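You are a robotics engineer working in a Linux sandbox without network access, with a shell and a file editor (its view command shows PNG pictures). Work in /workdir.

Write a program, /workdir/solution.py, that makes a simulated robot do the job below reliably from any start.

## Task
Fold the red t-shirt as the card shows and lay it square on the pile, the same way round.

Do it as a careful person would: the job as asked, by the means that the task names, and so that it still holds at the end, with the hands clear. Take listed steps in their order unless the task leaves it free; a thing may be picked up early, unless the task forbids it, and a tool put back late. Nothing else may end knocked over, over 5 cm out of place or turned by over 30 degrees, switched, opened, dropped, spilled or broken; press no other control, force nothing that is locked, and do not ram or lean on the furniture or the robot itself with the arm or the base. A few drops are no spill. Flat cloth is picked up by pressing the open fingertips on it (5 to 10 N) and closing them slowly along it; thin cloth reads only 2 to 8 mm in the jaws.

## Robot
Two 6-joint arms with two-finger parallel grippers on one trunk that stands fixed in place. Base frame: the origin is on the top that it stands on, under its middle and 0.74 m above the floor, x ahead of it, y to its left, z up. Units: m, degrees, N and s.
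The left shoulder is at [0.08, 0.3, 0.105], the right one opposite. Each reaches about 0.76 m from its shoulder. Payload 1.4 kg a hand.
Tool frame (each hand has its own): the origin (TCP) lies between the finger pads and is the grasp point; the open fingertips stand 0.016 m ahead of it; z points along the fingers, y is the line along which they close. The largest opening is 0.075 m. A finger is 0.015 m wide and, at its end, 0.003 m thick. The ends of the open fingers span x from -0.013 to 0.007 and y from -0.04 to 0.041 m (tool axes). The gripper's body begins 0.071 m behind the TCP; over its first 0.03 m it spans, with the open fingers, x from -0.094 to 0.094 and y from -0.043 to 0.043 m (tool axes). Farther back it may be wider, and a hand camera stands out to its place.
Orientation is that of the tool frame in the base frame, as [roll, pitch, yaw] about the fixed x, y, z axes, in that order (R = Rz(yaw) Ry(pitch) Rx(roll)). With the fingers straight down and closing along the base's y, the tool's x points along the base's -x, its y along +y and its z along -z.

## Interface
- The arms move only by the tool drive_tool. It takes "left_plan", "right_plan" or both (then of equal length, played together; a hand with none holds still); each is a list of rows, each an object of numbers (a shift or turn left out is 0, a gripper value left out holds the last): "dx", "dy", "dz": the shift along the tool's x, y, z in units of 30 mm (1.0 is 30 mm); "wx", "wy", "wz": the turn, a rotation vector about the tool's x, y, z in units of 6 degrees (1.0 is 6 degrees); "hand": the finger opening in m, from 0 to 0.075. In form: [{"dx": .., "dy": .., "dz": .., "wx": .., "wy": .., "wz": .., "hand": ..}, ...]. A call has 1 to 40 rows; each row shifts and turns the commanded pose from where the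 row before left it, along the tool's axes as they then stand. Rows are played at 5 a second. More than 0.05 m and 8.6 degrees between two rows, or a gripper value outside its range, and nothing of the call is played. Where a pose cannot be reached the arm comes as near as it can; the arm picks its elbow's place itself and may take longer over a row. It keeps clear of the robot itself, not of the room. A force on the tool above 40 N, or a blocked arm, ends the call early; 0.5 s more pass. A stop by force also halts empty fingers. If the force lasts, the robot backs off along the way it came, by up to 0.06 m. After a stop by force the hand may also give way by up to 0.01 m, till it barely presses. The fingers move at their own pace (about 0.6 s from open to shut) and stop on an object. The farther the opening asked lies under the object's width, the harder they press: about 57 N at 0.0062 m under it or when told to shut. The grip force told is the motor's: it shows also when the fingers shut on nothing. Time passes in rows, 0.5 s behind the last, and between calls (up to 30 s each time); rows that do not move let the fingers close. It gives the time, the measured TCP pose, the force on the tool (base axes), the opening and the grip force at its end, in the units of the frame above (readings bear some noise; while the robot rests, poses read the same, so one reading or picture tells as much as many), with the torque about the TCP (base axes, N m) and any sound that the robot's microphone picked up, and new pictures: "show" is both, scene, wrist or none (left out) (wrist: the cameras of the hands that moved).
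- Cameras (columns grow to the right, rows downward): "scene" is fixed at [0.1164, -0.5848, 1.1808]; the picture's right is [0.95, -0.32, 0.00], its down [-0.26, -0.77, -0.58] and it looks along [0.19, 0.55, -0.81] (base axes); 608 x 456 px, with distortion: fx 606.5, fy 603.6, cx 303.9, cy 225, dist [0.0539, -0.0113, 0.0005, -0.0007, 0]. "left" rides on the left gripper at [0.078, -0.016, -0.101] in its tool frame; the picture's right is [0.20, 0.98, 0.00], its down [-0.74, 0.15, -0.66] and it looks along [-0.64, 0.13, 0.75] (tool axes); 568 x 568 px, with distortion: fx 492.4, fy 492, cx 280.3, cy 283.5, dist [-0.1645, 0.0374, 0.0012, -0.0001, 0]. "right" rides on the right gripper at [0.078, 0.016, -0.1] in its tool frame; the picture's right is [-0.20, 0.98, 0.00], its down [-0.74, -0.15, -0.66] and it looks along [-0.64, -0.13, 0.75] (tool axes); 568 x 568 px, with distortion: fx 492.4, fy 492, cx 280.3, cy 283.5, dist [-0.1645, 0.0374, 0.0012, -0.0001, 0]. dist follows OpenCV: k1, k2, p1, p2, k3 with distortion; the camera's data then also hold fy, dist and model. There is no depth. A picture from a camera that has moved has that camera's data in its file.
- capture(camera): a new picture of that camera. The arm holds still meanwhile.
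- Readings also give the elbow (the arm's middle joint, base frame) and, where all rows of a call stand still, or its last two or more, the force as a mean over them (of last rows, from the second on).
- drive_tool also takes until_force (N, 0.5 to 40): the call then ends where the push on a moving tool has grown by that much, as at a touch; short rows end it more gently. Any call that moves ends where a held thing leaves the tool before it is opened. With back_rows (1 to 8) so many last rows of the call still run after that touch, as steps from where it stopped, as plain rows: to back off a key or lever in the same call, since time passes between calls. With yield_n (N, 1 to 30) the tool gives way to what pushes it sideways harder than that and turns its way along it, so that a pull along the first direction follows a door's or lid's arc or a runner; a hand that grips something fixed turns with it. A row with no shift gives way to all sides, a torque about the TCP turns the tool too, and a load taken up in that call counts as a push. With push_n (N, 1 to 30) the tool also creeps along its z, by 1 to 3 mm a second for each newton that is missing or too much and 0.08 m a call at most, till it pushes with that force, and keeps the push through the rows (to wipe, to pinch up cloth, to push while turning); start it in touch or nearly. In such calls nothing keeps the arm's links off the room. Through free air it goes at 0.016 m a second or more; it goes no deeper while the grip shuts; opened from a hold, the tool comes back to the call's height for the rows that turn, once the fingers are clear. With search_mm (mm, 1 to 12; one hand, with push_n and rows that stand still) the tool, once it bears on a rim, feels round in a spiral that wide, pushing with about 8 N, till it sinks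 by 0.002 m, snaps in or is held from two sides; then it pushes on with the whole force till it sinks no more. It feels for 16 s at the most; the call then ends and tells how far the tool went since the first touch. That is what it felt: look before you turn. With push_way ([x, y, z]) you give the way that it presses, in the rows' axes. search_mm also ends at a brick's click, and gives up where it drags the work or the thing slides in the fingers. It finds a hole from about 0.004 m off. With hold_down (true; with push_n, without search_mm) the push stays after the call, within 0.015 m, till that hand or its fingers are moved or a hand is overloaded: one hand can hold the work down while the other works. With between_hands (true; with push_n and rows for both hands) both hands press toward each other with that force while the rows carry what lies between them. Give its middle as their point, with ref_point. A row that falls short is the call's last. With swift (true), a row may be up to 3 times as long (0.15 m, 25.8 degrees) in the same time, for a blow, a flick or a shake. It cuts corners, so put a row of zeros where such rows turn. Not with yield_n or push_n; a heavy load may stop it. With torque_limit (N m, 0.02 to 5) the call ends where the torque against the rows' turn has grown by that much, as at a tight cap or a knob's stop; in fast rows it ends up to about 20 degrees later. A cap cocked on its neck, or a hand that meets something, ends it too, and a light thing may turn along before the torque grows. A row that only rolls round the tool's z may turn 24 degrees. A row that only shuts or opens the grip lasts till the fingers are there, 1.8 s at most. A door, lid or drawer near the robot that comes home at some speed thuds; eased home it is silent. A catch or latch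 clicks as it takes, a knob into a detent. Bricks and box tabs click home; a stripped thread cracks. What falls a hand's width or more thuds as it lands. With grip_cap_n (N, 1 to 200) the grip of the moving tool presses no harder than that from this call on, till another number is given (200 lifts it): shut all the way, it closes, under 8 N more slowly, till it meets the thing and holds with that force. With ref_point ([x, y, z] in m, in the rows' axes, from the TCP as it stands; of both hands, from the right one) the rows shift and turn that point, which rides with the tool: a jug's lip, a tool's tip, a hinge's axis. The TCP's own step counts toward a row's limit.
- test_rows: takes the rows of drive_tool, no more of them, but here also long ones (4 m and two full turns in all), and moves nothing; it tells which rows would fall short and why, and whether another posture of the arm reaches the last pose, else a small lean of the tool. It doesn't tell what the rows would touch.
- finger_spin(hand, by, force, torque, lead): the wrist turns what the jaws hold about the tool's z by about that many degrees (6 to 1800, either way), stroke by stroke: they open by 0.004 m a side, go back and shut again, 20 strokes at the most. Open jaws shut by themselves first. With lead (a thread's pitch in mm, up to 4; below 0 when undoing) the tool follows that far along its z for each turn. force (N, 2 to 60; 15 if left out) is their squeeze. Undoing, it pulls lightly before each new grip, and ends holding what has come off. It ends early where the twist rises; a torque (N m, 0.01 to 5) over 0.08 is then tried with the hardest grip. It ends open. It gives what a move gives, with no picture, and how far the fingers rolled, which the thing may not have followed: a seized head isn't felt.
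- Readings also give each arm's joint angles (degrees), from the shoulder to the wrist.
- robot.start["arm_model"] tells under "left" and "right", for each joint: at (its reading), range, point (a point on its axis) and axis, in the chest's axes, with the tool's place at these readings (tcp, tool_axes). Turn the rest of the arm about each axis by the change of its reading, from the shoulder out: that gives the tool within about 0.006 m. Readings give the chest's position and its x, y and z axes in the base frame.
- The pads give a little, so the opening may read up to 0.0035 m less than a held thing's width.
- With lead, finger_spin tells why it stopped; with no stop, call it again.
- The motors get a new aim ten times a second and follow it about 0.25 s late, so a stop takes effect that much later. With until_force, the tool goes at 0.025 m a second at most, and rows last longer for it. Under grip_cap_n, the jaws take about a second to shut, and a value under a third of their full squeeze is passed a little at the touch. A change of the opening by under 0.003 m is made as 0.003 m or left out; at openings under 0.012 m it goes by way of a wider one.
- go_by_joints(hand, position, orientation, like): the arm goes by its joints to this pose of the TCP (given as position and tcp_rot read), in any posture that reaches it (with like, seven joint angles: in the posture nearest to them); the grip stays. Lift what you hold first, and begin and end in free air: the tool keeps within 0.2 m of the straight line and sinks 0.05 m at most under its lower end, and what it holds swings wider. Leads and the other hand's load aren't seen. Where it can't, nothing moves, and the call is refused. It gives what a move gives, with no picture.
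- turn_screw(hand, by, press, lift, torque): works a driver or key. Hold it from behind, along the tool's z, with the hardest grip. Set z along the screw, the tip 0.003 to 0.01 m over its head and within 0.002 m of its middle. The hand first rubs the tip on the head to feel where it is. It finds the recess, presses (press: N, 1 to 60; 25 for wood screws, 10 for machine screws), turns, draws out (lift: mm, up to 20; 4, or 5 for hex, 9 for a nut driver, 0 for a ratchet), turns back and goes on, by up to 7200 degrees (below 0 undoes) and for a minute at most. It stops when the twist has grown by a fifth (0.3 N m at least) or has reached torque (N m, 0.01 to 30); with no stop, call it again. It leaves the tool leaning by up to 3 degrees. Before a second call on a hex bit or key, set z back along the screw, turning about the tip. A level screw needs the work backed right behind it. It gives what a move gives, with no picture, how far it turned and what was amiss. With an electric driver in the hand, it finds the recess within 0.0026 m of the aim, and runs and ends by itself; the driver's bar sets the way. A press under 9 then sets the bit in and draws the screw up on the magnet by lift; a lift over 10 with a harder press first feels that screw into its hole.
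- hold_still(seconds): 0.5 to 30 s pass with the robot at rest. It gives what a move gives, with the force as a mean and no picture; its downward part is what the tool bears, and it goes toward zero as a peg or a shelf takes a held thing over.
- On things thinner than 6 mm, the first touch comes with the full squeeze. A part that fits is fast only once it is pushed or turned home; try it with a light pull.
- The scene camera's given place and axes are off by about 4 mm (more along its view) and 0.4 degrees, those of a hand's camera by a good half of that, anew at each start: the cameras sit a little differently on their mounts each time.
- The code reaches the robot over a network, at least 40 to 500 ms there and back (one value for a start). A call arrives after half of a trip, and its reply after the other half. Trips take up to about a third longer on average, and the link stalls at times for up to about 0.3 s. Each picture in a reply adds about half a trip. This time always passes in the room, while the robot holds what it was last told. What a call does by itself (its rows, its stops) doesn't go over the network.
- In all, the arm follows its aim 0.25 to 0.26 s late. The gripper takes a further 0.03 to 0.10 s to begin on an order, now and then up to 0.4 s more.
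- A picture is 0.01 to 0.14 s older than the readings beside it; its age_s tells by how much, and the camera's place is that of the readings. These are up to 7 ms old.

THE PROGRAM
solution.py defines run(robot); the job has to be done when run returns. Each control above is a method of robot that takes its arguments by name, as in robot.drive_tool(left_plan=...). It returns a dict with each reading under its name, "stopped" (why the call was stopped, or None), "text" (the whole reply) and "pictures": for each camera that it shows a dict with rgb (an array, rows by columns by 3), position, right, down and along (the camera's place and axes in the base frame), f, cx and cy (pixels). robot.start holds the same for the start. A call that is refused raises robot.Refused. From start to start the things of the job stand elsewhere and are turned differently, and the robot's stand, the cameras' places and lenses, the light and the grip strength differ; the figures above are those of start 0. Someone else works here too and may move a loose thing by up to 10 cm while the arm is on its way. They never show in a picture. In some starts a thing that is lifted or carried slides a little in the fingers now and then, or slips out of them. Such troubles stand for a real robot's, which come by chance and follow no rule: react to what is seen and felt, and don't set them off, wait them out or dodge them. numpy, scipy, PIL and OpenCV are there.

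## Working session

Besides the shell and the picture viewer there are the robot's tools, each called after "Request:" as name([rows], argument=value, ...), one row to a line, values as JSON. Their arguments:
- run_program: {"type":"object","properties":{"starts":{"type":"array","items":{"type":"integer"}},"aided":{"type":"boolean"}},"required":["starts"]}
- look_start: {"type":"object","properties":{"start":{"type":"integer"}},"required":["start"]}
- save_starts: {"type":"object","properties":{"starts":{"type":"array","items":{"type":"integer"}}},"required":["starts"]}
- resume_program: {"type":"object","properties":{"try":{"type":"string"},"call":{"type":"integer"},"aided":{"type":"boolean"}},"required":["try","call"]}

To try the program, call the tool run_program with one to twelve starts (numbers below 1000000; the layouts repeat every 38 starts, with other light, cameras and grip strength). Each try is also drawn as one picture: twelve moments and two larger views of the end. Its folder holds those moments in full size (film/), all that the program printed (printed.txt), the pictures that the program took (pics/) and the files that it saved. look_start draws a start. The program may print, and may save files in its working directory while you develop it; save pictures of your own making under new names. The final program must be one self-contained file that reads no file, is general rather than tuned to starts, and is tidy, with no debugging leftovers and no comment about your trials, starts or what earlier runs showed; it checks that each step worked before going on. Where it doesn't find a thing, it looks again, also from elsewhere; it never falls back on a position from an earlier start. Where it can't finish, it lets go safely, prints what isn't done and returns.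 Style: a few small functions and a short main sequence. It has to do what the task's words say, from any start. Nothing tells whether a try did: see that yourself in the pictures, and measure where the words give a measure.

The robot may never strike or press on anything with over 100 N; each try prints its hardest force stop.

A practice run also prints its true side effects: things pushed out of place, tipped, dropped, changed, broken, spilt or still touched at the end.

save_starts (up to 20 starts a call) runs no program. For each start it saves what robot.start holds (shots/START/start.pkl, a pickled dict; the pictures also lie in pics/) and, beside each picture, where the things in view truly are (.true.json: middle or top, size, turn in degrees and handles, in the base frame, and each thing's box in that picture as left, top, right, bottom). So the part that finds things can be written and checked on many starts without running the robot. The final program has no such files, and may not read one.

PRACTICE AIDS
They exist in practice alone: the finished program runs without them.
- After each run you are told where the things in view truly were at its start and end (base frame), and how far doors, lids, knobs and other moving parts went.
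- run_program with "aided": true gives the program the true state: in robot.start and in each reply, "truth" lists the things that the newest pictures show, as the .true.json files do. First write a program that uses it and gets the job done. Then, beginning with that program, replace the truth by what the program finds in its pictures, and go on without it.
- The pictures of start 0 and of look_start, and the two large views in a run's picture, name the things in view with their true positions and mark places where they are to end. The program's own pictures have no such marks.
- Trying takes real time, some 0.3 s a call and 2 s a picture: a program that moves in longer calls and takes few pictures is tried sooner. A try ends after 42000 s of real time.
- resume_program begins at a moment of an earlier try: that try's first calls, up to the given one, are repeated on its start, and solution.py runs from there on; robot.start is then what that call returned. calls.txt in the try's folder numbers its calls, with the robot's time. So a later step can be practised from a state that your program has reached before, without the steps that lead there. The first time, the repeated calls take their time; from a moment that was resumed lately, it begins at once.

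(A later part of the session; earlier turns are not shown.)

```bash
cd /workdir/dev; cat parts/c_see.py parts/d_room.py parts/e_plan.py
```

```text
# ------------------------------------------------------------------------------------------------------ vision

CELL, CORNER = 0.002, 0.85
CELLS = np.stack(np.meshgrid(CORNER - CELL * np.arange(475), CORNER - CELL * np.arange(850), [0.0], indexing="ij"),
                 -1)[:, :, 0].astype(np.float32)


def at(chart, points):
    """A table chart's values in the cells under the points."""
    row, column = [np.clip(((CORNER - points[..., k]) / CELL + 0.5).astype(int), 0, chart.shape[k] - 1) for k in (0, 1)]
    return chart[row, column]


def depth_in(mask):
    """Distance of each cell from the mask's border, negative outside."""
    inside, outside = [cv2.distanceTransform(m.astype(np.uint8), cv2.DIST_L2, 5) for m in (mask, ~mask)]
    return (np.maximum(inside - 0.5, 0) - np.maximum(outside - 0.5, 0)) * CELL


def from_above(view, image, z, cells=CELLS):
    """An image of a view, charted onto the level plane at height z."""
    ray = (cells.astype(np.float32) + (z * UP - view["eye"]).astype(np.float32)) @ view["axes"].astype(np.float32)
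    x, y = [ray[..., k] / np.maximum(ray[..., 2], 1e-3) for k in (0, 1)]
    k1, k2, p1, p2, _ = map(float, view["dist"])
    r = np.minimum(x * x + y * y, 1.2)
    bulge = 1 + k1 * r + k2 * r * r
    column = view["cx"] + view["f"] * (x * bulge + 2 * p1 * x * y + p2 * (r + 2 * x * x))
    row = view["cy"] + view["fy"] * (y * bulge + p1 * (r + 2 * y * y) + 2 * p2 * x * y)
    column, row = np.clip([column, row], -2, 2000).astype(np.float32)
    return cv2.remap(image.astype(np.float32), column, row, cv2.INTER_LINEAR)


def tints(view, blur=0.8):
    """Logarithms of red over green, blue over green, and green."""
    red, green, blue = np.moveaxis(np.log(cv2.GaussianBlur(view["rgb"], (0, 0), blur).astype(np.float32) + 4), -1, 0)
    return red - green, blue - green, green


def is_red(view):
    return tints(view)[0] > 0.45


def is_blue(view):
    red, blue, _ = tints(view)
    return (blue - red > 0.3) & (blue > -0.1)


def votes(views, test, z):
    """For each cell, how many views pass the test there and how many fail it."""
    tally = 0
    for view in views:
        passed = test(view)
        tally = tally + from_above(view, np.dstack([passed, ~passed]) & view["unhidden"][..., None], z)
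    return tally[..., 0], tally[..., 1]


def relief(views, cells, levels):
    """For each cell, the level at which the views agree best on the cloth's weave, and how well they do."""
    weaves, scores = [], []
    for view in views:
        red = np.log(view["rgb"][..., 0].astype(np.float32) + 8)
        weave = cv2.GaussianBlur(red, (0, 0), 0.9) - cv2.GaussianBlur(red, (0, 0), 4)
        weave /= np.sqrt(cv2.GaussianBlur(weave ** 2, (0, 0), 5) + 1e-5)
        weaves.append(np.dstack([weave, np.ones_like(weave)]) * view["unhidden"][..., None])
    for z in levels:
        charts = np.array([from_above(view, weave, z, cells) for view, weave in zip(views, weaves)])
        pairs = cv2.GaussianBlur(charts.sum(0) ** 2 - (charts ** 2).sum(0), (0, 0), 6)
        scores.append(pairs[..., 0] / (pairs[..., 1] + 0.6))
    return levels[np.argmax(scores, 0)], np.max(scores, 0)


class Shape:
    """The outline, at height z, of the largest thing that has the tested colour in the views."""

    def __init__(self, views, test, z, doubt=0.0):
        yes, no = votes(views, test, z)
        coloured = ndimage.binary_opening((yes > 0.5) & (no < 0.5 + doubt * yes))
        self.views, self.test, self.z, self.unseen = views, test, z, yes + no < 0.5
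        self.mask = ndimage.binary_fill_holes(largest(coloured, yes))
        if self.mask.sum() * CELL ** 2 < 0.005:
            raise Failed("a shirt was not found")
        self.holes = self.mask & (yes < 0.5) & (no > 0.5)
        self.depth, self.centre = depth_in(self.mask), CELLS[self.mask].mean(0, dtype=float)
        cells = max(cv2.findContours(self.mask.astype(np.uint8), cv2.RETR_EXTERNAL, cv2.CHAIN_APPROX_NONE)[0], key=len)
        self.rim = ndimage.gaussian_filter1d(CELLS[cells[:, 0, 1], cells[:, 0, 0]].astype(float), 1.5, 0, mode="wrap")

    def inside(self, points):
        cells = [(CORNER - points[..., k]) / CELL for k in (0, 1)]
        return ndimage.map_coordinates(self.depth, cells, order=1, mode="nearest")

    def strayed(self, views):
        """The share of the colour that newer views show near the shape, but well outside it."""
        yes = votes(views, self.test, self.z)[0]
        return yes[(-0.13 < self.depth) & (self.depth < -0.03)].sum() / (yes[self.depth > -0.13].sum() + 500)

    def edge(self, point, inward):
        """Where a line through the point, going inward, enters the shape."""
        line = point + np.arange(-0.04, 0.04, 0.001)[:, None] * inward
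        within = self.inside(line) > 0
        if within[0] or not within.any():
            raise Missed("the shirt's edge is not where it should be")
        return line[within.argmax()]

    def extreme(self, pose, direction, x=(-1, 1), y=(-1, 1)):
        """The rim's farthest point in a direction, within the given ranges, all in the frame of a pose."""
        p = local(pose, self.rim)
        p = p[(x[0] < p[:, 0]) & (p[:, 0] < x[1]) & (y[0] < p[:, 1]) & (p[:, 1] < y[1])]
        if not len(p):
            raise Failed("the shirt is not where it should be")
        return p[dot(p, vec(*direction)).argmax()]

    def tips(self, radius=0.03):
        """The rim's corners and the directions in which they point."""
        cells = CELLS[self.mask]
        round_ = [cells[near] for near in cKDTree(cells).query_ball_point(self.rim, radius)]
        share = np.array([len(near) for near in round_]) * CELL ** 2 / (np.pi * radius ** 2)
        share = ndimage.gaussian_filter1d(share, 2, mode="wrap")
        corners = np.flatnonzero((share == ndimage.minimum_filter1d(share, 31, mode="wrap")) & (share < 0.42))
        return self.rim[corners], unit(self.rim[corners] - [round_[k].mean(0) for k in corners])

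    def border(self, pose, side, xs):
        """How far the rim lies from a pose's x axis, on one side of it, at each of xs."""
        return np.array([side * self.extreme(pose, (0, side), x=(x - 0.008, x + 0.008))[1] for x in xs])

    def misfit(self, poses, points, normals, scale=0.007):
        """From 0 where the outline lies on the rim to 1 where all of it is far off."""
        depths = self.inside(put(poses, np.array([points - 0.006 * normals, points + 0.006 * normals])))
        misses = (depths - [[0.006], [-0.006]]) ** 2
        return (misses / (misses + scale ** 2)).mean((-1, -2))

    def fit(self, outline, near=None, within=(0.1, 0.1, 30)):
        """The pose at which a piece of outline best lies on the rim, and its misfit."""
        points, normals = along(outline)
        if near is None:
            rim, outward = along(self.rim, 0.01)
            k = np.linspace(0, len(points) - 1, 9).astype(int)[1:-1]
            angles = (bearing(outward)[:, None] - bearing(normals[k])).ravel()
            places = np.repeat(rim, len(k), 0) - dot(turn(UP, angles), np.tile(points[k], (len(rim), 1))[:, None])
            poses = np.c_[places[:, :2], angles]
        else:
            offsets = grid(*[np.linspace(-1, 1, 11)] * 3) * within
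            poses = np.c_[put(near, offsets[:, :2])[:, :2], near[2] + offsets[:, 2]]
        middle = points.mean(0)
        poses[:, :2], points = put(poses, middle)[:, :2], points - middle
        poses = poses[np.argsort(self.misfit(poses, points, normals, 0.012))[:12]]
        for size in np.repeat([0.003, 0.0015, 0.0007], 3):
            tried = poses[:, None] + size * grid(*[[0, -1, 1]] * 3) * [1, 1, 400]
            miss = self.misfit(tried, points, normals)
            poses = tried[np.arange(len(poses)), miss.argmin(1)]
        return shifted(poses[miss.min(1).argmin()], *-middle[:2]), miss.min()


def along(corners, step=0.012):
    """Evenly spaced points and outward normals along a line of corners that runs anticlockwise."""
    corners = put((0, 0, 0), corners)
    way = np.r_[0, np.cumsum(norm(np.diff(corners, axis=0)))]
    marks = np.arange(step / 2, way[-1], step)
    behind, points, ahead = [np.stack([np.interp(marks + d, way, c) for c in corners.T], -1)
                             for d in (-step / 2, 0, step / 2)]
    return points, np.cross(unit(ahead - behind), UP)


def beyond(pose, size, points):
    """How far points lie outside a rectangle; negative within it."""
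    return (np.abs(local(pose, points)[..., :2]) - np.divide(size, 2)).max(-1)


def box(length, width):
    return np.array([(1, -1), (1, 1), (-1, 1), (-1, -1), (1, -1)]) * (length / 2, width / 2)


# -------------------------------------------------------------------------------------------------------- room

PILE_SIZE, PILE_TOP, LOW_THING, CARD_HEIGHT = (0.22, 0.18), 0.042, 0.09, 0.27
PILE_OUTLINE = [(-0.104, 0.081), (-0.104, -0.081), (0.092, -0.081), (0.106, -0.05), (0.095, -0.025), (0.092, 0),
                (0.095, 0.025), (0.106, 0.05), (0.092, 0.081), (-0.104, 0.081)]


def cloud(views, pairs):
    """The places in space of the matched spots."""
    points = []
    for i, j, a, b in pairs:
        a, b, base = unit(a @ views[i]["axes"].T), unit(b @ views[j]["axes"].T), views[j]["eye"] - views[i]["eye"]
        normal = np.cross(a, b)
        sine = norm(normal) + 1e-9
        far_a, far_b = [dot(np.cross(base, ray), normal) / sine ** 2 for ray in (b, a)]
        good = (np.abs(normal @ base) < 0.004 * far_a * sine) & (sine > 0.08) & (far_a > 0.1) & (far_b > 0.1)
        points.append(views[i]["eye"] + a[good] * far_a[good, None])
    points = np.concatenate(points)
    return points[cKDTree(points).query_ball_point(points, 0.025, return_length=True) > 7]


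def table_test(views, shirt):
    """A test for the colour that the table has round the shirt, in each hand's camera."""
    ring, colour = (-0.07 < shirt.depth) & (shirt.depth < -0.03), {}
    for hand in HANDS:
        charts = [from_above(view, np.dstack([*tints(view, 2), view["unhidden"] & ~is_red(view)]), 0)[ring]
                  for view in views if view["hand"] == hand]
        colour[hand] = np.median(np.concatenate([chart[chart[:, 3] > 0.99, :3] for chart in charts]), 0)

    def is_table(view):
        red, blue, green = [tint - usual for tint, usual in zip(tints(view, 2), colour[view["hand"]])]
        return (np.abs(red) < 0.15) & (np.abs(blue) < 0.25) & (green > -1.0)

    return is_table


def card_heights(points):
    """A chart of the standing card, a tent whose front is the steep plane that most points lie on."""
    points = points[points[:, 2] < CARD_HEIGHT]
    if len(points) < 50:
        return np.zeros(CELLS.shape[:2])
    a, b, c = points[np.random.default_rng(0).integers(len(points), size=(3, 300))]
    normals = unit(np.cross(b - a, c - a))
    on = (np.abs(normals @ points.T - dot(normals, a)[:, None]) < 0.008) & (np.abs(np.abs(normals[:, 2:]) - 0.35) < 0.2)
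    front = points[on[on.sum(1).argmax()]]
    if len(front) < 50:
        return np.zeros(CELLS.shape[:2])
    normal = np.linalg.svd(front - front.mean(0), full_matrices=False)[2][-1]
    normal *= np.sign(normal[2])
    run = normal[2] / norm(normal[:2])
    foot = np.r_[(front.mean(0) + unit(level(normal)) * run * front[:, 2].mean())[:2], bearing(-normal)]
    left, right = np.percentile(local(foot, front)[:, 1], [0.5, 99.5]) + [-0.035, 0.035]
    x, y, _ = np.moveaxis(local(foot, CELLS), -1, 0)
    heights = np.clip(CARD_HEIGHT - (np.abs(x - CARD_HEIGHT * run) - 0.01) / run, 0, CARD_HEIGHT)
    return heights * ((left < y) & (y < right))


class Room:
    """Charts of the distance to anything but free table (clear), to the card, and to what stands there (space).

    pile is the pile's pose as last known; home is where it belongs, once it has been slid away from there.
    """

    def __init__(self, views, pairs):
        shirt, blue = Shape(views, is_red, 0.01, doubt=0.2), Shape(views, is_blue, 0.02, doubt=1)
        yes, no = votes(views, table_test(views, shirt), 0)
        points = cloud(views, pairs)
        card = card_heights(points[(points[:, 2] > 0.01) & (at(shirt.depth, points) < -0.03)])
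        x, y = CELLS[..., 0], np.abs(CELLS[..., 1])
        robot = (np.hypot(x, y) < 0.05) | ((x < 0.1) & (np.abs(y - 0.3) < 0.1))
        free = ((yes > no + 0.5) | (np.maximum(shirt.depth, blue.depth) > -0.03)) & (card == 0) & ~robot
        self.free = largest(depth_in(depth_in(free) > 0.02) > -0.02, shirt.mask + 1e-6)
        hull = cv2.convexHull(cv2.findNonZero(self.free.astype(np.uint8)))
        table = cv2.fillPoly(np.zeros(x.shape, np.uint8), [hull], 1) > 0
        things = table & ~self.free & (no > 1) & (depth_in(robot) < -0.03) & (depth_in(card > 0) < -0.02)
        self.fixed = np.maximum(card, LOW_THING * (things & (blue.depth < -0.06)))
        self.from_card = -depth_in(card > 0) if card.any() else np.ones(x.shape)
        self.pile, self.home = np.r_[blue.centre[:2], 0], None
        self.keep_off(self.pile)

    def keep_off(self, *poses):
        """Charts folded shirts at these poses."""
        under = np.zeros(self.free.shape, bool)
        for pose in poses:
            under |= beyond(pose, PILE_SIZE, CELLS) < 0.015
        height = np.maximum(self.fixed, PILE_TOP * under)[::5, ::5, None]
        self.space = ndimage.distance_transform_edt(height <= 5 * CELL * np.arange(45), 5 * CELL)
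        self.clear = depth_in(self.free & ~under)

    def crowding(self, points, margin):
        """Cost of points that have less than margin of free table round them, summed over the last axis."""
        return ((np.clip(margin - at(self.clear, points), 0, 0.12) / 0.025) ** 2).sum(-1)

    def brushing(self, points):
        """Cost of a hand, or of the cloth that hangs from it, passing over or near the card."""
        return np.minimum(excess(0.085 - at(self.from_card, points), 0.03), 60)

    def open_spot(self):
        """The roomiest place on the table that lies well within reach."""
        spots = grid(np.arange(0.2, 0.42, 0.01), np.arange(-0.2, 0.2, 0.01), [0])
        return spots[at(self.clear, spots).argmax()]

    def clearance(self, centres):
        """How far the balls of a hand, without its fingers, and of its arm stay from the table and what is on it."""
        centres = centres[..., 4:24, :]
        cells = np.rint((centres * [-1, -1, 1] + [CORNER, CORNER, 0]) / (5 * CELL)).astype(int)
        cells = np.moveaxis(np.clip(cells, 0, np.array(self.space.shape) - 1), -1, 0)
        return (np.minimum(self.space[tuple(cells)], centres[..., 2]) - RADII[4:24]).min(-1)


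# ---------------------------------------------------------------------------------------------------- planning

HOVER = 0.09
DETOURS = grid([0.2, 0.5, 0.8], [0, -25, 25], [0, -20], [0, -20, 20], [0, -30], [0], [0])
LEANS = grid(np.arange(-40, 100, 8), np.arange(-36, 37, 12))


@dataclass
class Path:
    """Tips and axes of the hands: above the cloth, on it, along their way, and twice on leaving it."""
    hands: tuple
    tips: np.ndarray
    axes: np.ndarray
    spins: list
    cost: np.ndarray

    def step(self, k, shift=0.0, width=None, **options):
        tips = narrowed(self.tips[k], width) if width else self.tips[k]
        return Step(dict(zip(self.hands, zip(tips + shift, self.axes[k]))), **options)

    def steps(self, first, last, speed, spin=60, press=0):
        return [self.step(k, speed=speed, spin=spin, press=press) for k in range(len(self.tips))[first:last]]


def narrowed(pairs, width):
    middle = pairs.mean(-2, keepdims=True)
    return middle + unit(pairs - middle) * width / 2


def heading(pairs):
    """For each of a row of pairs of points, the direction from the second to the first."""
    return np.unwrap(bearing(pairs[:, 0] - pairs[:, 1]), period=360)[:, None]


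def nearer_hand(point):
    return "left" if point[1] > 0 else "right"


def stretch(hand, points):
    """Rough cost of a hand being too far out, too near its foot or behind the trunk."""
    foot, flat, z = BASE[hand][:2], points[..., :2], np.minimum(points[..., 2], 0.2)
    return (excess(norm(flat - foot) - 0.45 - z / 2, 0.075) + excess(0.2 + z / 4 - norm(flat - foot), 0.03)
            + excess(0.16 - off_line(np.zeros(2), foot, flat), 0.03))


def strain(pairs):
    """Rough cost of the worst of a row of (left, right) places of the hands."""
    left, right, a, b = level(pairs[..., 0, :]), level(pairs[..., 1, :]), level(BASE["left"]), level(BASE["right"])

    def parts(p, q, r, s):
        return np.cross(q - p, r - p)[..., 2] * np.cross(q - p, s - p)[..., 2] < 0

    apart = np.minimum(off_line(left, b, right), off_line(right, a, left))
    return (stretch("left", pairs[..., 0, :]) + stretch("right", pairs[..., 1, :])
            + excess(np.minimum(0.22, norm(left - right)) - apart, 0.035)
            + 50 * (parts(a, left, b, right) & parts(b, right, a, left))).max(-1)


def least_strain(pairs):
    return np.minimum(strain(pairs), strain(pairs[..., ::-1, :]))


def left_first(pairs):
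    """The slice that gives each hand the points of a row of pairs that suit it."""
    return slice(None, None, 1 if strain(pairs) < strain(pairs[:, ::-1]) else -1)


def risk(room, centres):
    """Cost of an arm's balls being near the robot or the room."""
    return excess(0.035 - own_gap(centres), 0.009) + np.minimum(excess(0.04 - room.clearance(centres), 0.014), 80)


def rated(room, hand, tips, axes):
    """Joint angles, balls and cost of poses."""
    q, margin = joints_for(hand, tips, axes)
    centres = balls(hand, q)
    return q, centres, excess(12 - margin, 5) + risk(room, centres)


def postures(room, hand, tips, yaw, wish, spins):
    """Axes, balls, cost and roll for each spin of the fingers, each point of a path and each lean of the hand."""
    out = np.unwrap(bearing(tips - BASE[hand]), period=360)
    wanted = np.unwrap(yaw, period=360) - out
    wanted = wrap(wanted[1] + spins[:, None]) + wanted - wanted[1]
    roll = np.clip(wanted, -105, 105)
    leans = toward(out - 90)[:, None] * LEANS[:, :1] + toward(out)[:, None] * LEANS[:, 1:]
    axes = turn(leans) @ tool(out + roll)[:, :, None]
    axes[:, 1] = tool(yaw[1] + spins[:, None], np.linspace(-44, 44, len(LEANS)))
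    q, centres, cost = rated(room, hand, tips[:, None], axes)
    care = np.where(tips[:, 2] < 0.1, 4, 0.5) + 8 * (np.arange(len(tips)) == 1)
    cost += (1 - dot(axes[..., 2], wish[:, None])) * care[:, None]
    cost += 300 * axes[..., 2, 1] ** 2 * (tips[:, 2:] == tips[1, 2])
    cost += ((wanted - roll) ** 2 * care / 4000 + (wrap(2 * spins[:, None]) / 60) ** 2 / len(tips))[..., None]
    return axes, centres, cost, q[..., 5]


def smoothest(axes, cost, roll):
    """Indices of the spin and of the leans that make the cheapest smooth path."""
    fingers, total, back = axes[..., 2], cost[:, 0], []
    for k in range(1, cost.shape[1]):
        bend = np.abs(1 - fingers[:, k] @ np.swapaxes(fingers[:, k - 1], 1, 2))
        ways = total[:, None] + 20 * bend ** 1.5 + 100 * (np.abs(roll[:, k, :, None] - roll[:, k - 1, None]) > 120)
        back.append(ways.argmin(-1))
        total = ways.min(-1) + cost[:, k]
    spin, *leans = np.unravel_index(total.argmin(), total.shape)
    for best in back[::-1]:
        leans.insert(0, best[spin, leans[0]])
    return spin, np.arange(len(leans)), leans


def clash(a, b):
    return excess(0.035 - gap(a, b), 0.011)


def plan(room, hands, tips, yaw, lean=0.45, slack=15, spins=None):
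    """Finds the hands' orientations along tips (point, hand), which begin on the cloth and end where it is let go.

    The fingers close across yaw, give or take slack. At the end they point back by lean toward where they came
    from; with a lean below zero they point ahead all the way.
    """
    back = lean * unit(level(tips[-1] - tips[-2]))
    out = tips[-1] + 0.03 * unit(UP + back) + 0.006 * unit(back)
    yaw = np.pad(yaw + 0 * tips[..., 0], ((1, 2), (0, 0)), "edge")
    tips = np.r_[[tips[0] + HOVER * UP], tips, [out, out + 0.07 * UP]]
    inward = level(tips[:, ::-1] - tips)
    wish = unit(inward) * np.clip((0.24 - norm(inward)) * 3.5, 0, 0.45)[..., None] - UP
    wish[-4 if lean > 0 else 0:-1] -= back
    spins = spins or [grid(np.arange(-slack, slack + 1, 15), [0, 180]).sum(1)] * len(hands)
    axes, centres, cost, roll = zip(*[postures(room, hand, tips[:, i], yaw[:, i], unit(wish[:, i]), spins[i])
                                      for i, hand in enumerate(hands)])
    picks, meeting = list(map(smoothest, axes, cost, roll)), 0
    for i in (0, 1, 0) * (len(hands) - 1):
        other = centres[1 - i][picks[1 - i]]
        if clash(centres[i][picks[i]], other).sum() > 0.1:
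            picks[i] = smoothest(axes[i], cost[i] + clash(centres[i], other[:, None]), roll[i])
        meeting = clash(centres[i][picks[i]], other)
    total = meeting + room.brushing(tips).sum(1) + sum(c[pick] for c, pick in zip(cost, picks))
    return Path(hands, tips, np.stack([a[pick] for a, pick in zip(axes, picks)], 1),
                [s[[pick[0]]] for s, pick in zip(spins, picks)], total)


def detours(room, starts, goals):
    """For both hands, joint angles to pass on the way to their goals, so as to keep off the room and each other."""
    vias, centres, cost, share = [], [], [], np.linspace(0, 1, 6)[1:, None]
    for hand in HANDS:
        start, goal = starts[hand], goals.get(hand, starts[hand])
        options = DETOURS if hand in goals else DETOURS[:1]
        via = np.clip(start + (goal - start) * options[:, :1] + options[:, 1:], LOW + 1, HIGH - 1)[:, None]
        centres.append(balls(hand, np.concatenate([start + (via - start) * share, via + (goal - via) * share], 1)))
        cost.append((risk(room, centres[-1]) + excess(0.12 - centres[-1][..., :2, 2].min(-1), 0.02)).sum(1)
                    + norm(options[:, 1:]) / 10 + np.abs(options[:, 0] - 0.5))
        vias.append(via[:, 0])
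    left, right = [np.argsort(c)[:20] for c in cost]
    total = cost[0][left, None] + cost[1][right] + clash(centres[0][left, None], centres[1][right]).sum(-1)
    i, j = np.unravel_index(total.argmin(), total.shape)
    return {hand: via for hand, via in zip(HANDS, (vias[0][left[i]], vias[1][right[j]])) if hand in goals}


def view_postures(room, hand, target, count):
    """Joint angles from which a hand's camera looks down on the target from different sides."""
    slant, side, spin, far = grid(np.arange(0, 57, 8), np.arange(0, 360, 30), np.arange(0, 360, 15), [0.35, 0.4]).T
    mount, ray = vec(0.081, -0.016 * SIDE[hand], -0.117), unit(vec(-0.45, 0.1 * SIDE[hand], 0.88))
    axes = turn(toward(side), slant) @ tool(spin) @ turn(unit(np.cross(ray, UP)), np.degrees(np.arccos(ray[2])))
    eyes = target - far[:, None] * (axes @ ray)
    tips = eyes - axes @ mount
    q, _, cost = rated(room, hand, tips, axes)
    cost += slant / 10 + 15 * (0.4 - far) + excess(0.16 - tips[:, 2], 0.02)
    chosen = []
    for _ in range(count):
        chosen.append(cost.argmin())
        cost += 4 * np.exp(-(norm(eyes - eyes[chosen[-1]]) / 0.12) ** 2)
    return q[chosen]
```

```bash
cd /workdir/dev; cat parts/f_shirt.py parts/g_moves.py
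```

```text
# ------------------------------------------------------------------------------------------- the shirt's shapes

# Length, half the body's width, half the folded width, and how much cloth a pinch at an edge takes.
LENGTH, BODY, STRIP, BITE = 0.44, 0.155, 0.095, 0.022
# The width of the flap that a side fold makes at the hem, and how far above the hem that fold is pinched.
FLAP, HEM_GRIP = 0.068, 0.05
NECK = [(-0.05, -0.14), (-0.012, -0.058), (0, -0.05), (-0.008, 0), (0, 0.05), (-0.012, 0.058), (-0.05, 0.14)]
HALF_FOLDED = [(-0.19, -0.14), (-0.197, -0.18), (-0.115, -0.225), *NECK[:-1], (-0.03, STRIP),
               (-LENGTH, STRIP), (-LENGTH, -0.135), (-0.19, -0.14)]


def sided(outline, side):
    """An outline of a shirt whose left side (1) is folded in, for either side."""
    return (np.array(outline) * [1, side])[::side]


def end_of(depth, half_width):
    """The outline of a square end at the origin, with its two sides."""
    return [(depth, half_width), (0, half_width), (0, -half_width), (depth, -half_width)]


def shows_print(shirt):
    return shirt.holes.sum() * CELL ** 2 > 0.001


def flat_frame(shirt):
    """The pose of a shirt that lies spread out and where its hem ends, or None if it doesn't."""
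    hem, miss = shirt.fit(end_of(0.19, BODY))
    length = shirt.extreme(hem, (1, 0), y=(-0.08, 0.08))[0]
    return (shifted(hem, length), -length) if miss < 0.42 and 0.31 < length < 0.47 else None


def half_frame(shirt, side):
    """A half-folded shirt's pose, going by its folded edge, and how far its collar lies toward the open side."""
    pose, miss = shirt.fit(sided(HALF_FOLDED, side))
    if miss > 0.55:
        raise Failed("the first side is not folded in straight")
    pose = shirt.fit(sided([(-0.04, STRIP), (-LENGTH, STRIP), (-LENGTH, 0)], side), pose, (0.02, 0.02, 5))[0]
    top = shirt.extreme(pose, (1, 0), y=(-0.08, 0.08))[0]
    collar = shirt.fit(sided(NECK[:-1], side), shifted(pose, top), (0.012, 0.035, 12))[0]
    return pose, -0.7 * side * local(pose, collar)[1]


def is_even(shirt, pose, side):
    """Whether the open side of a half-folded shirt runs straight, at about its due distance from the fold."""
    xs = np.linspace(0.03 - LENGTH, -0.22, 7)
    border = shirt.border(pose, -side, xs)
    line = np.polyval(np.polyfit(xs, border, 1), xs)
    return np.abs(border - line).max() < 0.009 and BODY - 0.042 < line.min() and line.max() < BODY + 0.022


def packet_frame(shirt, angle):
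    """Pose and size of a folded shirt whose collar points roughly along angle."""
    pose, size = np.r_[shirt.centre[:2], angle], PILE_SIZE
    for within in (30, 6):
        pose, miss = shirt.fit(box(*size), pose, (0.015, 0.015, within))
        low, high = np.percentile(local(pose, CELLS[shirt.mask])[:, :2], [2, 98], axis=0)
        pose, size = shifted(pose, *(low + high) / 2), (high - low) / 0.96
    if miss > 0.6 or np.abs(size - PILE_SIZE).max() > 0.045 or beyond(pose, size, shirt.rim).max() > 0.025:
        raise Failed("the folded shirt is not square or not of the pile's size")
    return pose, size


def collar_marks(pile, pose):
    """How strongly dark seams show where the collar of a folded shirt at this pose would be."""
    patch, total = put(pose, grid(np.arange(0.04, 0.08, CELL), np.arange(-0.045, 0.045, CELL))), 0
    for view in pile.views:
        seams = np.abs(tints(view, 2)[2] - tints(view, 7)[2]) * view["unhidden"]
        total = total + at(from_above(view, np.dstack([seams, view["unhidden"]]), PILE_TOP), patch).sum(0)
    return total[0] / (total[1] + 1)


def pile_frame(pile):
    pose = pile.fit(PILE_OUTLINE)[0]
    pose = max(pose, shifted(pose, 0, 0, 180), key=lambda way: collar_marks(pile, way))
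    pose, miss = pile.fit(PILE_OUTLINE, pose, (0.015, 0.015, 8))
    if miss > 0.5:
        raise Failed("the pile was not made out")
    return pose


# ------------------------------------------------------------------------------------------- where to work on it

PLACES = grid(np.arange(0.1, 0.56, 0.015), np.arange(-0.39, 0.4, 0.015), np.arange(-180, 180, 7.5))

# The hands' way up from a packet's fold, and down onto the pile.
FLIP_GRIP = 0.068
FLIP_LIFT = np.array([[(x, y, z) for y in (FLIP_GRIP, -FLIP_GRIP)]
                      for x, z in ((-0.1, 0.006), (-0.068, 0.1), (-0.038, 0.25))])
FLIP_LAY = np.array([[(x, y, z + PILE_TOP) for y in (-FLIP_GRIP, FLIP_GRIP)] for x, z in (
    (0.145, 0.225), (0.118, 0.19), (0.08, 0.155), (0.02, 0.095), (-0.042, 0.035), (-0.085, 0.016))])


def arc(start, end):
    """The way of points that are folded over from start to end."""
    t = np.linspace(0, np.pi, 7)[:, None, None]
    rise = 0.42 * norm(end - start)[:, None] * np.sin(t)
    return start + (end - start) * (t / (2 * np.pi) + (1 - np.cos(t)) / 4) + rise * UP


def laying(length, far):
    """Distance from its end point, and height, along the way of a hand that lays down a hanging cloth.

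    The hand starts at far; if that is less than the cloth's length, the rest is laid as a pleat.
    """
    near = 0.125 + (length - far) / 2
    slope = [(far - share * length, (0.98 - 0.96 * share) * length) for share in (0.55, 0.72)]
    if far < length:
        slope = [(near, length - 0.9 * (far - near)), (near - 0.02, 0.06)]
    between = ((far + slope[0][0]) / 2, (length + slope[0][1]) / 2 - 0.005)
    return np.array([(far, length + 0.06), (far, length - 0.015), between, *slope, (0.04, 0.03), (0, 0.007)])


def laying_back(end, length, far, width):
    """The (left, right) places of hands that lay a cloth down along -x."""
    return np.array([[(end + x, y, z) for y in (width / 2, -width / 2)] for x, z in laying(length, far)])


def laying_sideways(side):
    """The (left, right) places of hands that lay a shirt down by the line of its first fold."""
    way = laying(STRIP + 0.24, STRIP + 0.29)
    way[0, 1] -= 0.03
    ends = (-0.017 - BITE, HEM_GRIP - LENGTH)[::side]
    return np.array([[(x, side * (STRIP - y), z) for x in ends] for y, z in way])


def on_trunk(x, half_width):
    """For all places, the cost of a rectangle of cloth being near the trunk."""
    trunk = -dot(turn(UP, -PLACES[:, 2]), level(PLACES)[:, None])
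    return excess(0.08 - norm(trunk - np.clip(trunk, (x[0], -half_width, 0), (x[1], half_width, 0))), 0.015)


def lay_cost(room, lay):
    """For all places, the rough cost of the hands' way while they lay the shirt down."""
    return strain(put(PLACES, lay[[0, -3, -1]])) + room.brushing(put(PLACES, lay[1:])).sum((1, 2))


def cheapest(rough, exact, places=PLACES, tries=7):
    """The least cost of all places, and that place. The exact cost is added for those of least rough cost."""
    guess, found = rough.copy(), []
    for _ in range(tries):
        k = guess.argmin()
        extra = 0.5 * exact(places[k]).cost.sum()
        found.append((rough[k] + extra, k))
        apart = norm(wrap(places - places[k]) / np.resize([0.04, 0.04, 12], places.shape[1]))
        guess = np.maximum(guess, rough + extra * np.exp(-apart ** 2))
    return min(found)[0], places[min(found)[1]]


def plan_fold(room, tips, yaw, lean):
    return plan(room, HANDS, tips[:, left_first(tips)], yaw, lean)


def plan_hang(room, grips, yaw, lay, slack=15, spins=None):
    """A path that lifts the shirt by its grips, spreads the hands above the start of lay, and goes along that."""
    halfway = level(0.65 * grips + 0.35 * lay[0]) + lay[0, 0, 2] / 2 * UP
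    loose = min(norm(grips[0] - grips[1]), norm(lay[0, 0] - lay[0, 1]))
    tips = np.r_[[grips], narrowed(np.array([halfway, lay[0]]), loose), lay]
    return plan(room, HANDS, tips, yaw + heading(tips) - heading(tips)[0], slack=slack, spins=spins)


def strip_place(room, side):
    """Where to lay the shirt with this side folded in, so that the other folds can be made there."""
    lay, outline = laying_sideways(side), along(sided(HALF_FOLDED, side), 0.11)[0]
    edge = np.array([(0.015 - LENGTH, -side * (BODY - 0.012), 0), (-0.125, -side * 0.225, 0)])
    hem = np.array([(0.012 - LENGTH, y, 0) for y in (0.072, -0.072)])
    second = arc(edge, edge * [1, -1, 1] - vec(0, 2 * side * STRIP))
    last = arc(hem, hem * [0, 1, 1] + (-0.03, 0, 0.018))
    rough = (2 * room.crowding(put(PLACES, outline), 0.02) + 6 * room.crowding(put(PLACES, edge), 0.04)
             + on_trunk((-LENGTH, 0), STRIP) + lay_cost(room, lay)
             + least_strain(put(PLACES, second[[0, -1]])) + 0.7 * least_strain(put(PLACES, last[::3])))
    return cheapest(rough, lambda place: plan_fold(room, put(place, last), place[2] + 90, 0.45), tries=14)


def fold_line(hem, side, border=BODY, middle=0.0):
    """The (left, right) ends of the fold that takes in a shirt's right side (side 1) or its left."""
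    return np.array([(-0.03, -side * (middle + STRIP)), (hem, -side * (border - FLAP))])[::side]


def first_cost(room, ends):
    return 2 * strain(ends[..., None, :, :]) + room.crowding(ends, 0.06) + room.brushing(ends).sum(-1)


def flat_lay(room, grips, yaw):
    """The hands' way to lay the shirt flat by its hem, with a pleat where the table is short."""
    found = []
    for length in (0.41, 0.365, 0.32):
        lay = laying_back(BITE - length, LENGTH - BITE, length - BITE, 0.26)
        onward = [cost + first_cost(room, put(PLACES, fold_line(-length, side)))
                  for side, (cost, _) in room.strips.items()]
        rough = (lay_cost(room, lay) + on_trunk((-length, 0), BODY) + np.min(onward, 0)
                 + 0.5 * room.crowding(put(PLACES, [*NECK[::2], (-length, BODY), (-length, -BODY)]), 0.035)
                 + 0.1 * room.crowding(put(PLACES, [(-0.15, 0.22), (-0.15, -0.22)]), 0))
        cost, place = cheapest(rough, lambda place: plan_hang(room, grips, yaw, put(place, lay)))
        found.append((cost + excess(LENGTH - length, 0.05), put(place, lay)))
    return min(found, key=lambda option: option[0])[1]


def open_lay(room, grips, yaw):
    """The hands' way to lay the shirt down by its cuffs, so that they can reach its hem afterwards."""
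    lay, hem = laying_back(-0.28, 0.28, 0.33, 0.455), put(PLACES, [(0, BODY), (0, -BODY)])
    lay[0, :, 2] = 0.4
    rough = (lay_cost(room, lay) + on_trunk((-0.28, 0), 0.22)
             + room.crowding(hem, 0.07) + 2 * least_strain(hem[:, None]) + 3 * room.crowding(put(PLACES, lay[-1]), 0.05)
             + room.crowding(put(PLACES, grid([-0.056, -0.14, -0.224], [-0.15, -0.05, 0.05, 0.15])), 0))
    return put(cheapest(rough, lambda place: plan_hang(room, grips, yaw, put(place, lay), 45))[1], lay)


def packet_crowding(room, poses, margin=0.02):
    return room.crowding(put(poses, grid([-0.5, 0, 0.5], [-0.5, 0, 0.5]) * PILE_SIZE), margin)


def between_packets(a, b):
    """The least width of the lane between folded shirts at two poses."""
    lines = np.stack([a[:, 2], a[:, 2] + 90, b[:, 2], b[:, 2] + 90])
    halves = sum(np.abs(toward(lines - pose[:, 2])[..., :2]) @ PILE_SIZE / 2 for pose in (a, b))
    return (np.abs(dot(toward(lines), level(a - b))) - halves).max(0)


def turning_over(lift, lay):
    """The (left, right) way of hands that lift a packet, swing it round in front of the trunk and lay it down."""
    order = left_first(np.r_[lift, lay])
    ends = np.array([lift[-1], lay[0]])[:, order]
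    angles, share = wrap(bearing(ends[:, 0] - ends[:, 1]) - 90) + 90, np.array([[1 / 3], [2 / 3]])
    middles = (1 - share) * ends[0].mean(0) + share * ends[1].mean(0)
    spans = FLIP_GRIP * toward(angles[0] + share * (angles[1] - angles[0])) * [[1], [-1]]
    return np.r_[lift[:, order], middles[:, None] + spans, lay[:, order]]


def plan_flip(room, lift, lay):
    tips = turning_over(lift, lay)
    return plan(room, HANDS, tips, heading(tips), lean=1.0)


def flip_places(room, packet):
    """Where the packet and the pile are to lie, so that both hands can turn the one over onto the other."""
    room.keep_off()
    spots = np.r_[[packet], PLACES[::5]]
    docks = room.pile - grid(np.arange(-0.26, 0.45, 0.02), np.arange(-0.44, 0.45, 0.02), [0])
    spot_cost = packet_crowding(room, spots) + 3 * (spots != packet).any(1) + np.abs(wrap(spots - packet)[:, 2]) / 45
    dock_cost = packet_crowding(room, docks, 0.05) + 20 * np.abs(local(room.pile, docks)).sum(1)
    options, rough = [], []
    for order in (1, -1):
        lifting = spot_cost + strain(put(spots, FLIP_LIFT[:, ::order]))
        landing = dock_cost + strain(put(docks, FLIP_LAY[:, ::order]))
        i, j = grid(np.argsort(lifting)[:1000], np.argsort(landing)[:100]).astype(int).T
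        options.append(np.c_[spots[i], docks[j]])
        rough.append(lifting[i] + landing[j] + excess(0.04 - between_packets(spots[i], docks[j]), 0.012)
                     + excess(0.04 - between_packets(spots[i], (docks[j] + room.pile) / 2), 0.012))
    best = cheapest(np.concatenate(rough), lambda o: plan_flip(room, put(o[:3], FLIP_LIFT), put(o[3:], FLIP_LAY)),
                    np.concatenate(options), 12)[1]
    room.keep_off(room.pile)
    return best[:3], best[3:]


def slide_way(room, start, goal):
    """Poses by which a packet gets to the goal without brushing anything."""
    change = np.r_[(goal - start)[:2], wrap(goal[2] - start[2])]
    vias = grid(np.arange(-0.12, 0.13, 0.02), np.arange(-0.12, 0.13, 0.02), [0, 0.5, 1])
    vias = np.c_[vias[:, :2] + change[:2] / 2, vias[:, 2] * change[2]][:, None]
    share = np.linspace(0, 1, 5)[1:, None]
    ways = start + np.concatenate([0 * vias, vias * share, vias + (change - vias) * share], 1)
    effort = ((np.diff(ways, axis=1) * [30, 30, 0.03]) ** 2).sum((1, 2))
    return ways[(packet_crowding(room, ways).sum(1) + effort).argmin()]


def plan_either(room, tips, yaw, lean, slack):
    """The path of whichever hand goes along tips better."""
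    return min((plan(room, (hand,), tips[:, None], yaw[:, None], lean, slack) for hand in HANDS),
               key=lambda option: option.cost.sum())


def plan_slide(room, start, goal):
    """A path of the open fingertips on the middle of the packet, and where that ends up."""
    way = slide_way(room, start, goal)
    return plan_either(room, level(way), way[:, 2] + 90, 0, 90), goal


def plan_tow(room, start, goal):
    """A path of the shut fingertips on the pile, ahead of its middle so that it trails straight."""
    way = slide_way(room, start, np.r_[goal[:2], start[2]])
    tips = level(way) + 0.06 * unit(level(goal - start)) + PILE_TOP * UP
    return plan_either(room, tips, way[:, 2], 0, 90), way[-1]


def pushes(room, start, goal):
    """Yields cost, path and end of each push, square on the pile's lowest shirt, that brings it nearer the goal."""
    for face, depth in zip((0, 90, 180, 270), np.tile(PILE_SIZE, 2) / 2):
        ahead, aside, _ = local(start + (0, 0, face), goal)
        for length in {min(ahead, 0.22), min(ahead, 0.11)} if ahead > 0.008 else ():
            change = np.clip([aside, wrap(goal[2] - start[2])], *np.outer([-length, length], [0.2, 90]))
            end = np.r_[put(start + (0, 0, face), (length, change[0]))[:2], start[2] + change[1]]
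            way = np.linspace(start, end, 5)
            tips = put(way + (0, 0, face), (-depth - 0.01, 0, 0.006))
            tips[0] -= 0.03 * toward(start[2] + face)
            path = plan_either(room, tips, way[:, 2] + face, -0.8, 0)
            yield 3 + path.cost.sum() + packet_crowding(room, way).sum(), path, end


def plan_push(room, start, goal):
    """Path and end of the first of the pushes that best take the pile to the goal; no path if none would help."""
    def amiss(pose):
        return excess(norm((goal - pose)[:2]) - 0.012, 0.008) + excess(abs(wrap(goal[2] - pose[2])) - 12, 4)

    best, ways = (amiss(start), (None, start)), [(0, start, None)]
    for _ in range(5):
        ways = [(so_far + cost, end, first or (path, end)) for so_far, pose, first in ways if so_far + 3 < best[0]
                for cost, path, end in pushes(room, pose, goal)]
        ways = sorted(ways, key=lambda way: way[0] + 100 * norm((goal - way[1])[:2]))[:4]
        best = min([best] + [(cost + amiss(end), first) for cost, end, first in ways], key=lambda option: option[0])
    return best[1]
# ----------------------------------------------------------------------------------------------------- looking

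def close_views(arms, room, target, count):
    hand = nearer_hand(target)
    return arms.tour(hand, view_postures(room, hand, target, count))


def wide_views(arms, postures):
    return [view for hand in HANDS for view in arms.tour(hand, mirrored(hand, postures))]


def find(arms, room, views, test, z):
    """The shape of a shirt, with more looks where the views miss it or cut it off."""
    try:
        shape = Shape(views, test, z, doubt=0.1)
    except Failed:
        views = views + wide_views(arms, np.r_[TABLE_VIEWS, ROOM_VIEWS])
        shape = Shape(views, test, z, doubt=0.3)
    for _ in range(3):
        blind = shape.rim[at(depth_in(shape.unseen), shape.rim) > -0.008]
        if len(blind) < 3:
            break
        views = views + close_views(arms, room, blind[len(blind) // 2], 1)
        shape = Shape(views, test, z, doubt=0.1)
    return shape


def survey(arms, room, z=0.004):
    return find(arms, room, wide_views(arms, TABLE_VIEWS), is_red, z)


def inspect(arms, room, near, test, z):
    """The shape of a folded shirt, seen from right above it."""
    for _ in range(3):
        shape = find(arms, room, close_views(arms, room, vec(*near[:2], z), 3), test, z)
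        if norm(shape.centre[:2] - near[:2]) < 0.05:
            break
        near = shape.centre
    return shape


def find_packet(arms, room, near, under=0.0):
    shirt = inspect(arms, room, near, is_red, under + 0.012)
    return shirt, *packet_frame(shirt, near[2])


def find_stack(arms, room, near):
    """The shirt on the pile, which has to cover the pile and show its front."""
    shirt, pose, size = find_packet(arms, room, near, PILE_TOP)
    blue, other = votes(shirt.views, is_blue, PILE_TOP - 0.005)
    if (beyond(pose, size, CELLS[(blue > 1.5) & (other < 0.5)]) > 0.02).sum() * CELL ** 2 > 0.0001:
        raise Failed("the shirt does not lie square on the pile")
    if not shows_print(shirt):
        raise Failed("the shirt's front is not on top")
    return shirt, pose, size


def find_pile(arms, room, near):
    pile = inspect(arms, room, near, is_blue, 0.035)
    return pile, pile_frame(pile), PILE_SIZE


# ---------------------------------------------------------------------------------------------- handling cloth

def press_on(arms, shirt, path, opening, force):
    """Sets the open fingertips on the path's first point, unless the shirt has been moved."""
    if path.cost.max() > 150:
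        raise Failed("the hands cannot make the next move")
    arms.travel({hand: arms.solve(hand, *goal) for hand, goal in path.step(0).goals.items()}, opening, show="wrist")
    if shirt.strayed([arms.view(hand) for hand in path.hands]) > 0.2:
        raise Missed("the shirt has been moved")
    arms.go(path.step(1, 0.03 * UP, speed=0.2), path.step(1, 0.002 * UP, rows=2), path.step(1, rows=1, press=force))


def pinch(arms, shirt, path, opening=0.036, force=6):
    press_on(arms, shirt, path, opening, force)
    arms.go(Step(dict.fromkeys(path.hands), 0), path.step(1, 0.02 * UP, rows=2))
    if not all(map(arms.holds, path.hands)):
        raise Missed("the fingers shut on no cloth")


def carry(arms, path, first, last, speed):
    arms.go(*path.steps(first, last, speed))
    if not all(map(arms.holds, path.hands)):
        raise Failed("the cloth slipped out of the fingers")


def let_go(arms, path, opening=0.02):
    arms.go(Step(dict.fromkeys(path.hands), opening), path.step(-2, speed=0.08), path.step(-1))
    arms.park()


def tighten(arms, path, k, lag):
    """Draws the hands apart at a point of the path until the cloth holds them back; returns their distance."""
    for width in np.arange(arms.span() + 0.015, 0.55, 0.015):
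        arms.go(path.step(k, width=width, speed=0.2))
        if width - arms.span() > lag:
            break
    return arms.span()


def hang_and_lay(arms, room, shirt, grips, yaw, lay, opening=0.036, slack=15, lag=0.015):
    """Pinches the shirt at grips, lets it hang from a taut edge and lays it down along lay."""
    path = plan_hang(room, grips, yaw, lay, slack)
    pinch(arms, shirt, path, opening)
    carry(arms, path, 2, 4, 0.2)
    path = plan_hang(room, grips, yaw, narrowed(lay, tighten(arms, path, 3, lag) - 0.002), spins=path.spins)
    for first, last, speed in ((4, 5, 0.1), (5, 6, 0.1), (6, -2, 0.13)):
        carry(arms, path, first, last, speed)
    let_go(arms, path)
    return path.tips[-3]


def fold_over(arms, room, shirt, points, inward, land, speed, lean):
    """Pinches the shirt's edge near two points and folds it over; land tells where the held cloth goes."""
    edge = np.array([shirt.edge(point, inward) for point in points])
    tips = arc(edge + BITE * inward, land(edge + BITE * inward))
    tips[0] = edge + 0.01 * inward
    path = plan_fold(room, tips, bearing(inward) + 90, lean)
    pinch(arms, shirt, path)
    carry(arms, path, 2, 5, speed)
    carry(arms, path, 5, -2, speed)
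    let_go(arms, path)


def slide(arms, path, force):
    """Takes the fingertips, which touch the packet or the pile, along a path that slides it over the table."""
    arms.go(*path.steps(2, -2, 0.08, spin=40, press=force))
    lag = level(path.tips[-3, 0] - arms.pose(path.hands[0])[0])
    arms.go(path.step(-3, lag, speed=0.04, press=force), path.step(-2, speed=0.1), path.step(-1))
    arms.park()


def put_down(arms):
    """Lays whatever the hands hold up on free table, lets go and parks them."""
    poses = {hand: arms.pose(hand) for hand in HANDS}
    lifted = [hand for hand in HANDS if arms.holds(hand) and poses[hand][0][2] > 0.05]
    for z in (0.25, 0.04) if lifted else ():
        spots = {hand: arms.room.open_spot() + vec(0, 0.12 * SIDE[hand] * (len(lifted) - 1), z) for hand in lifted}
        with suppress(Failed):
            arms.go(Step({hand: (spots[hand], poses[hand][1]) if hand in lifted else PARKED for hand in HANDS},
                         speed=0.15))
    poses = {hand: arms.pose(hand) for hand in HANDS}
    low = {hand: (level(tip) + HOVER * UP, axes) for hand, (tip, axes) in poses.items() if tip[2] < HOVER}
    with suppress(Failed):
        arms.go(Step(dict.fromkeys(HANDS), 0.04), Step(low, speed=0.15))
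    with suppress(Failed):
        arms.park()


@contextmanager
def may_miss(arms):
    """Lets go after a missed hold, so that the step can be tried again."""
    try:
        yield
    except Missed as trouble:
        print("Looking again:", trouble)
        put_down(arms)


def persistent(step):
    """Repeats a step, which begins with a look, while it misses its hold."""
    def tries(arms, room, *known):
        for _ in range(3):
            with may_miss(arms):
                return step(arms, room, *known)
        raise Failed("the fingers got no hold of the shirt")
    return tries
```

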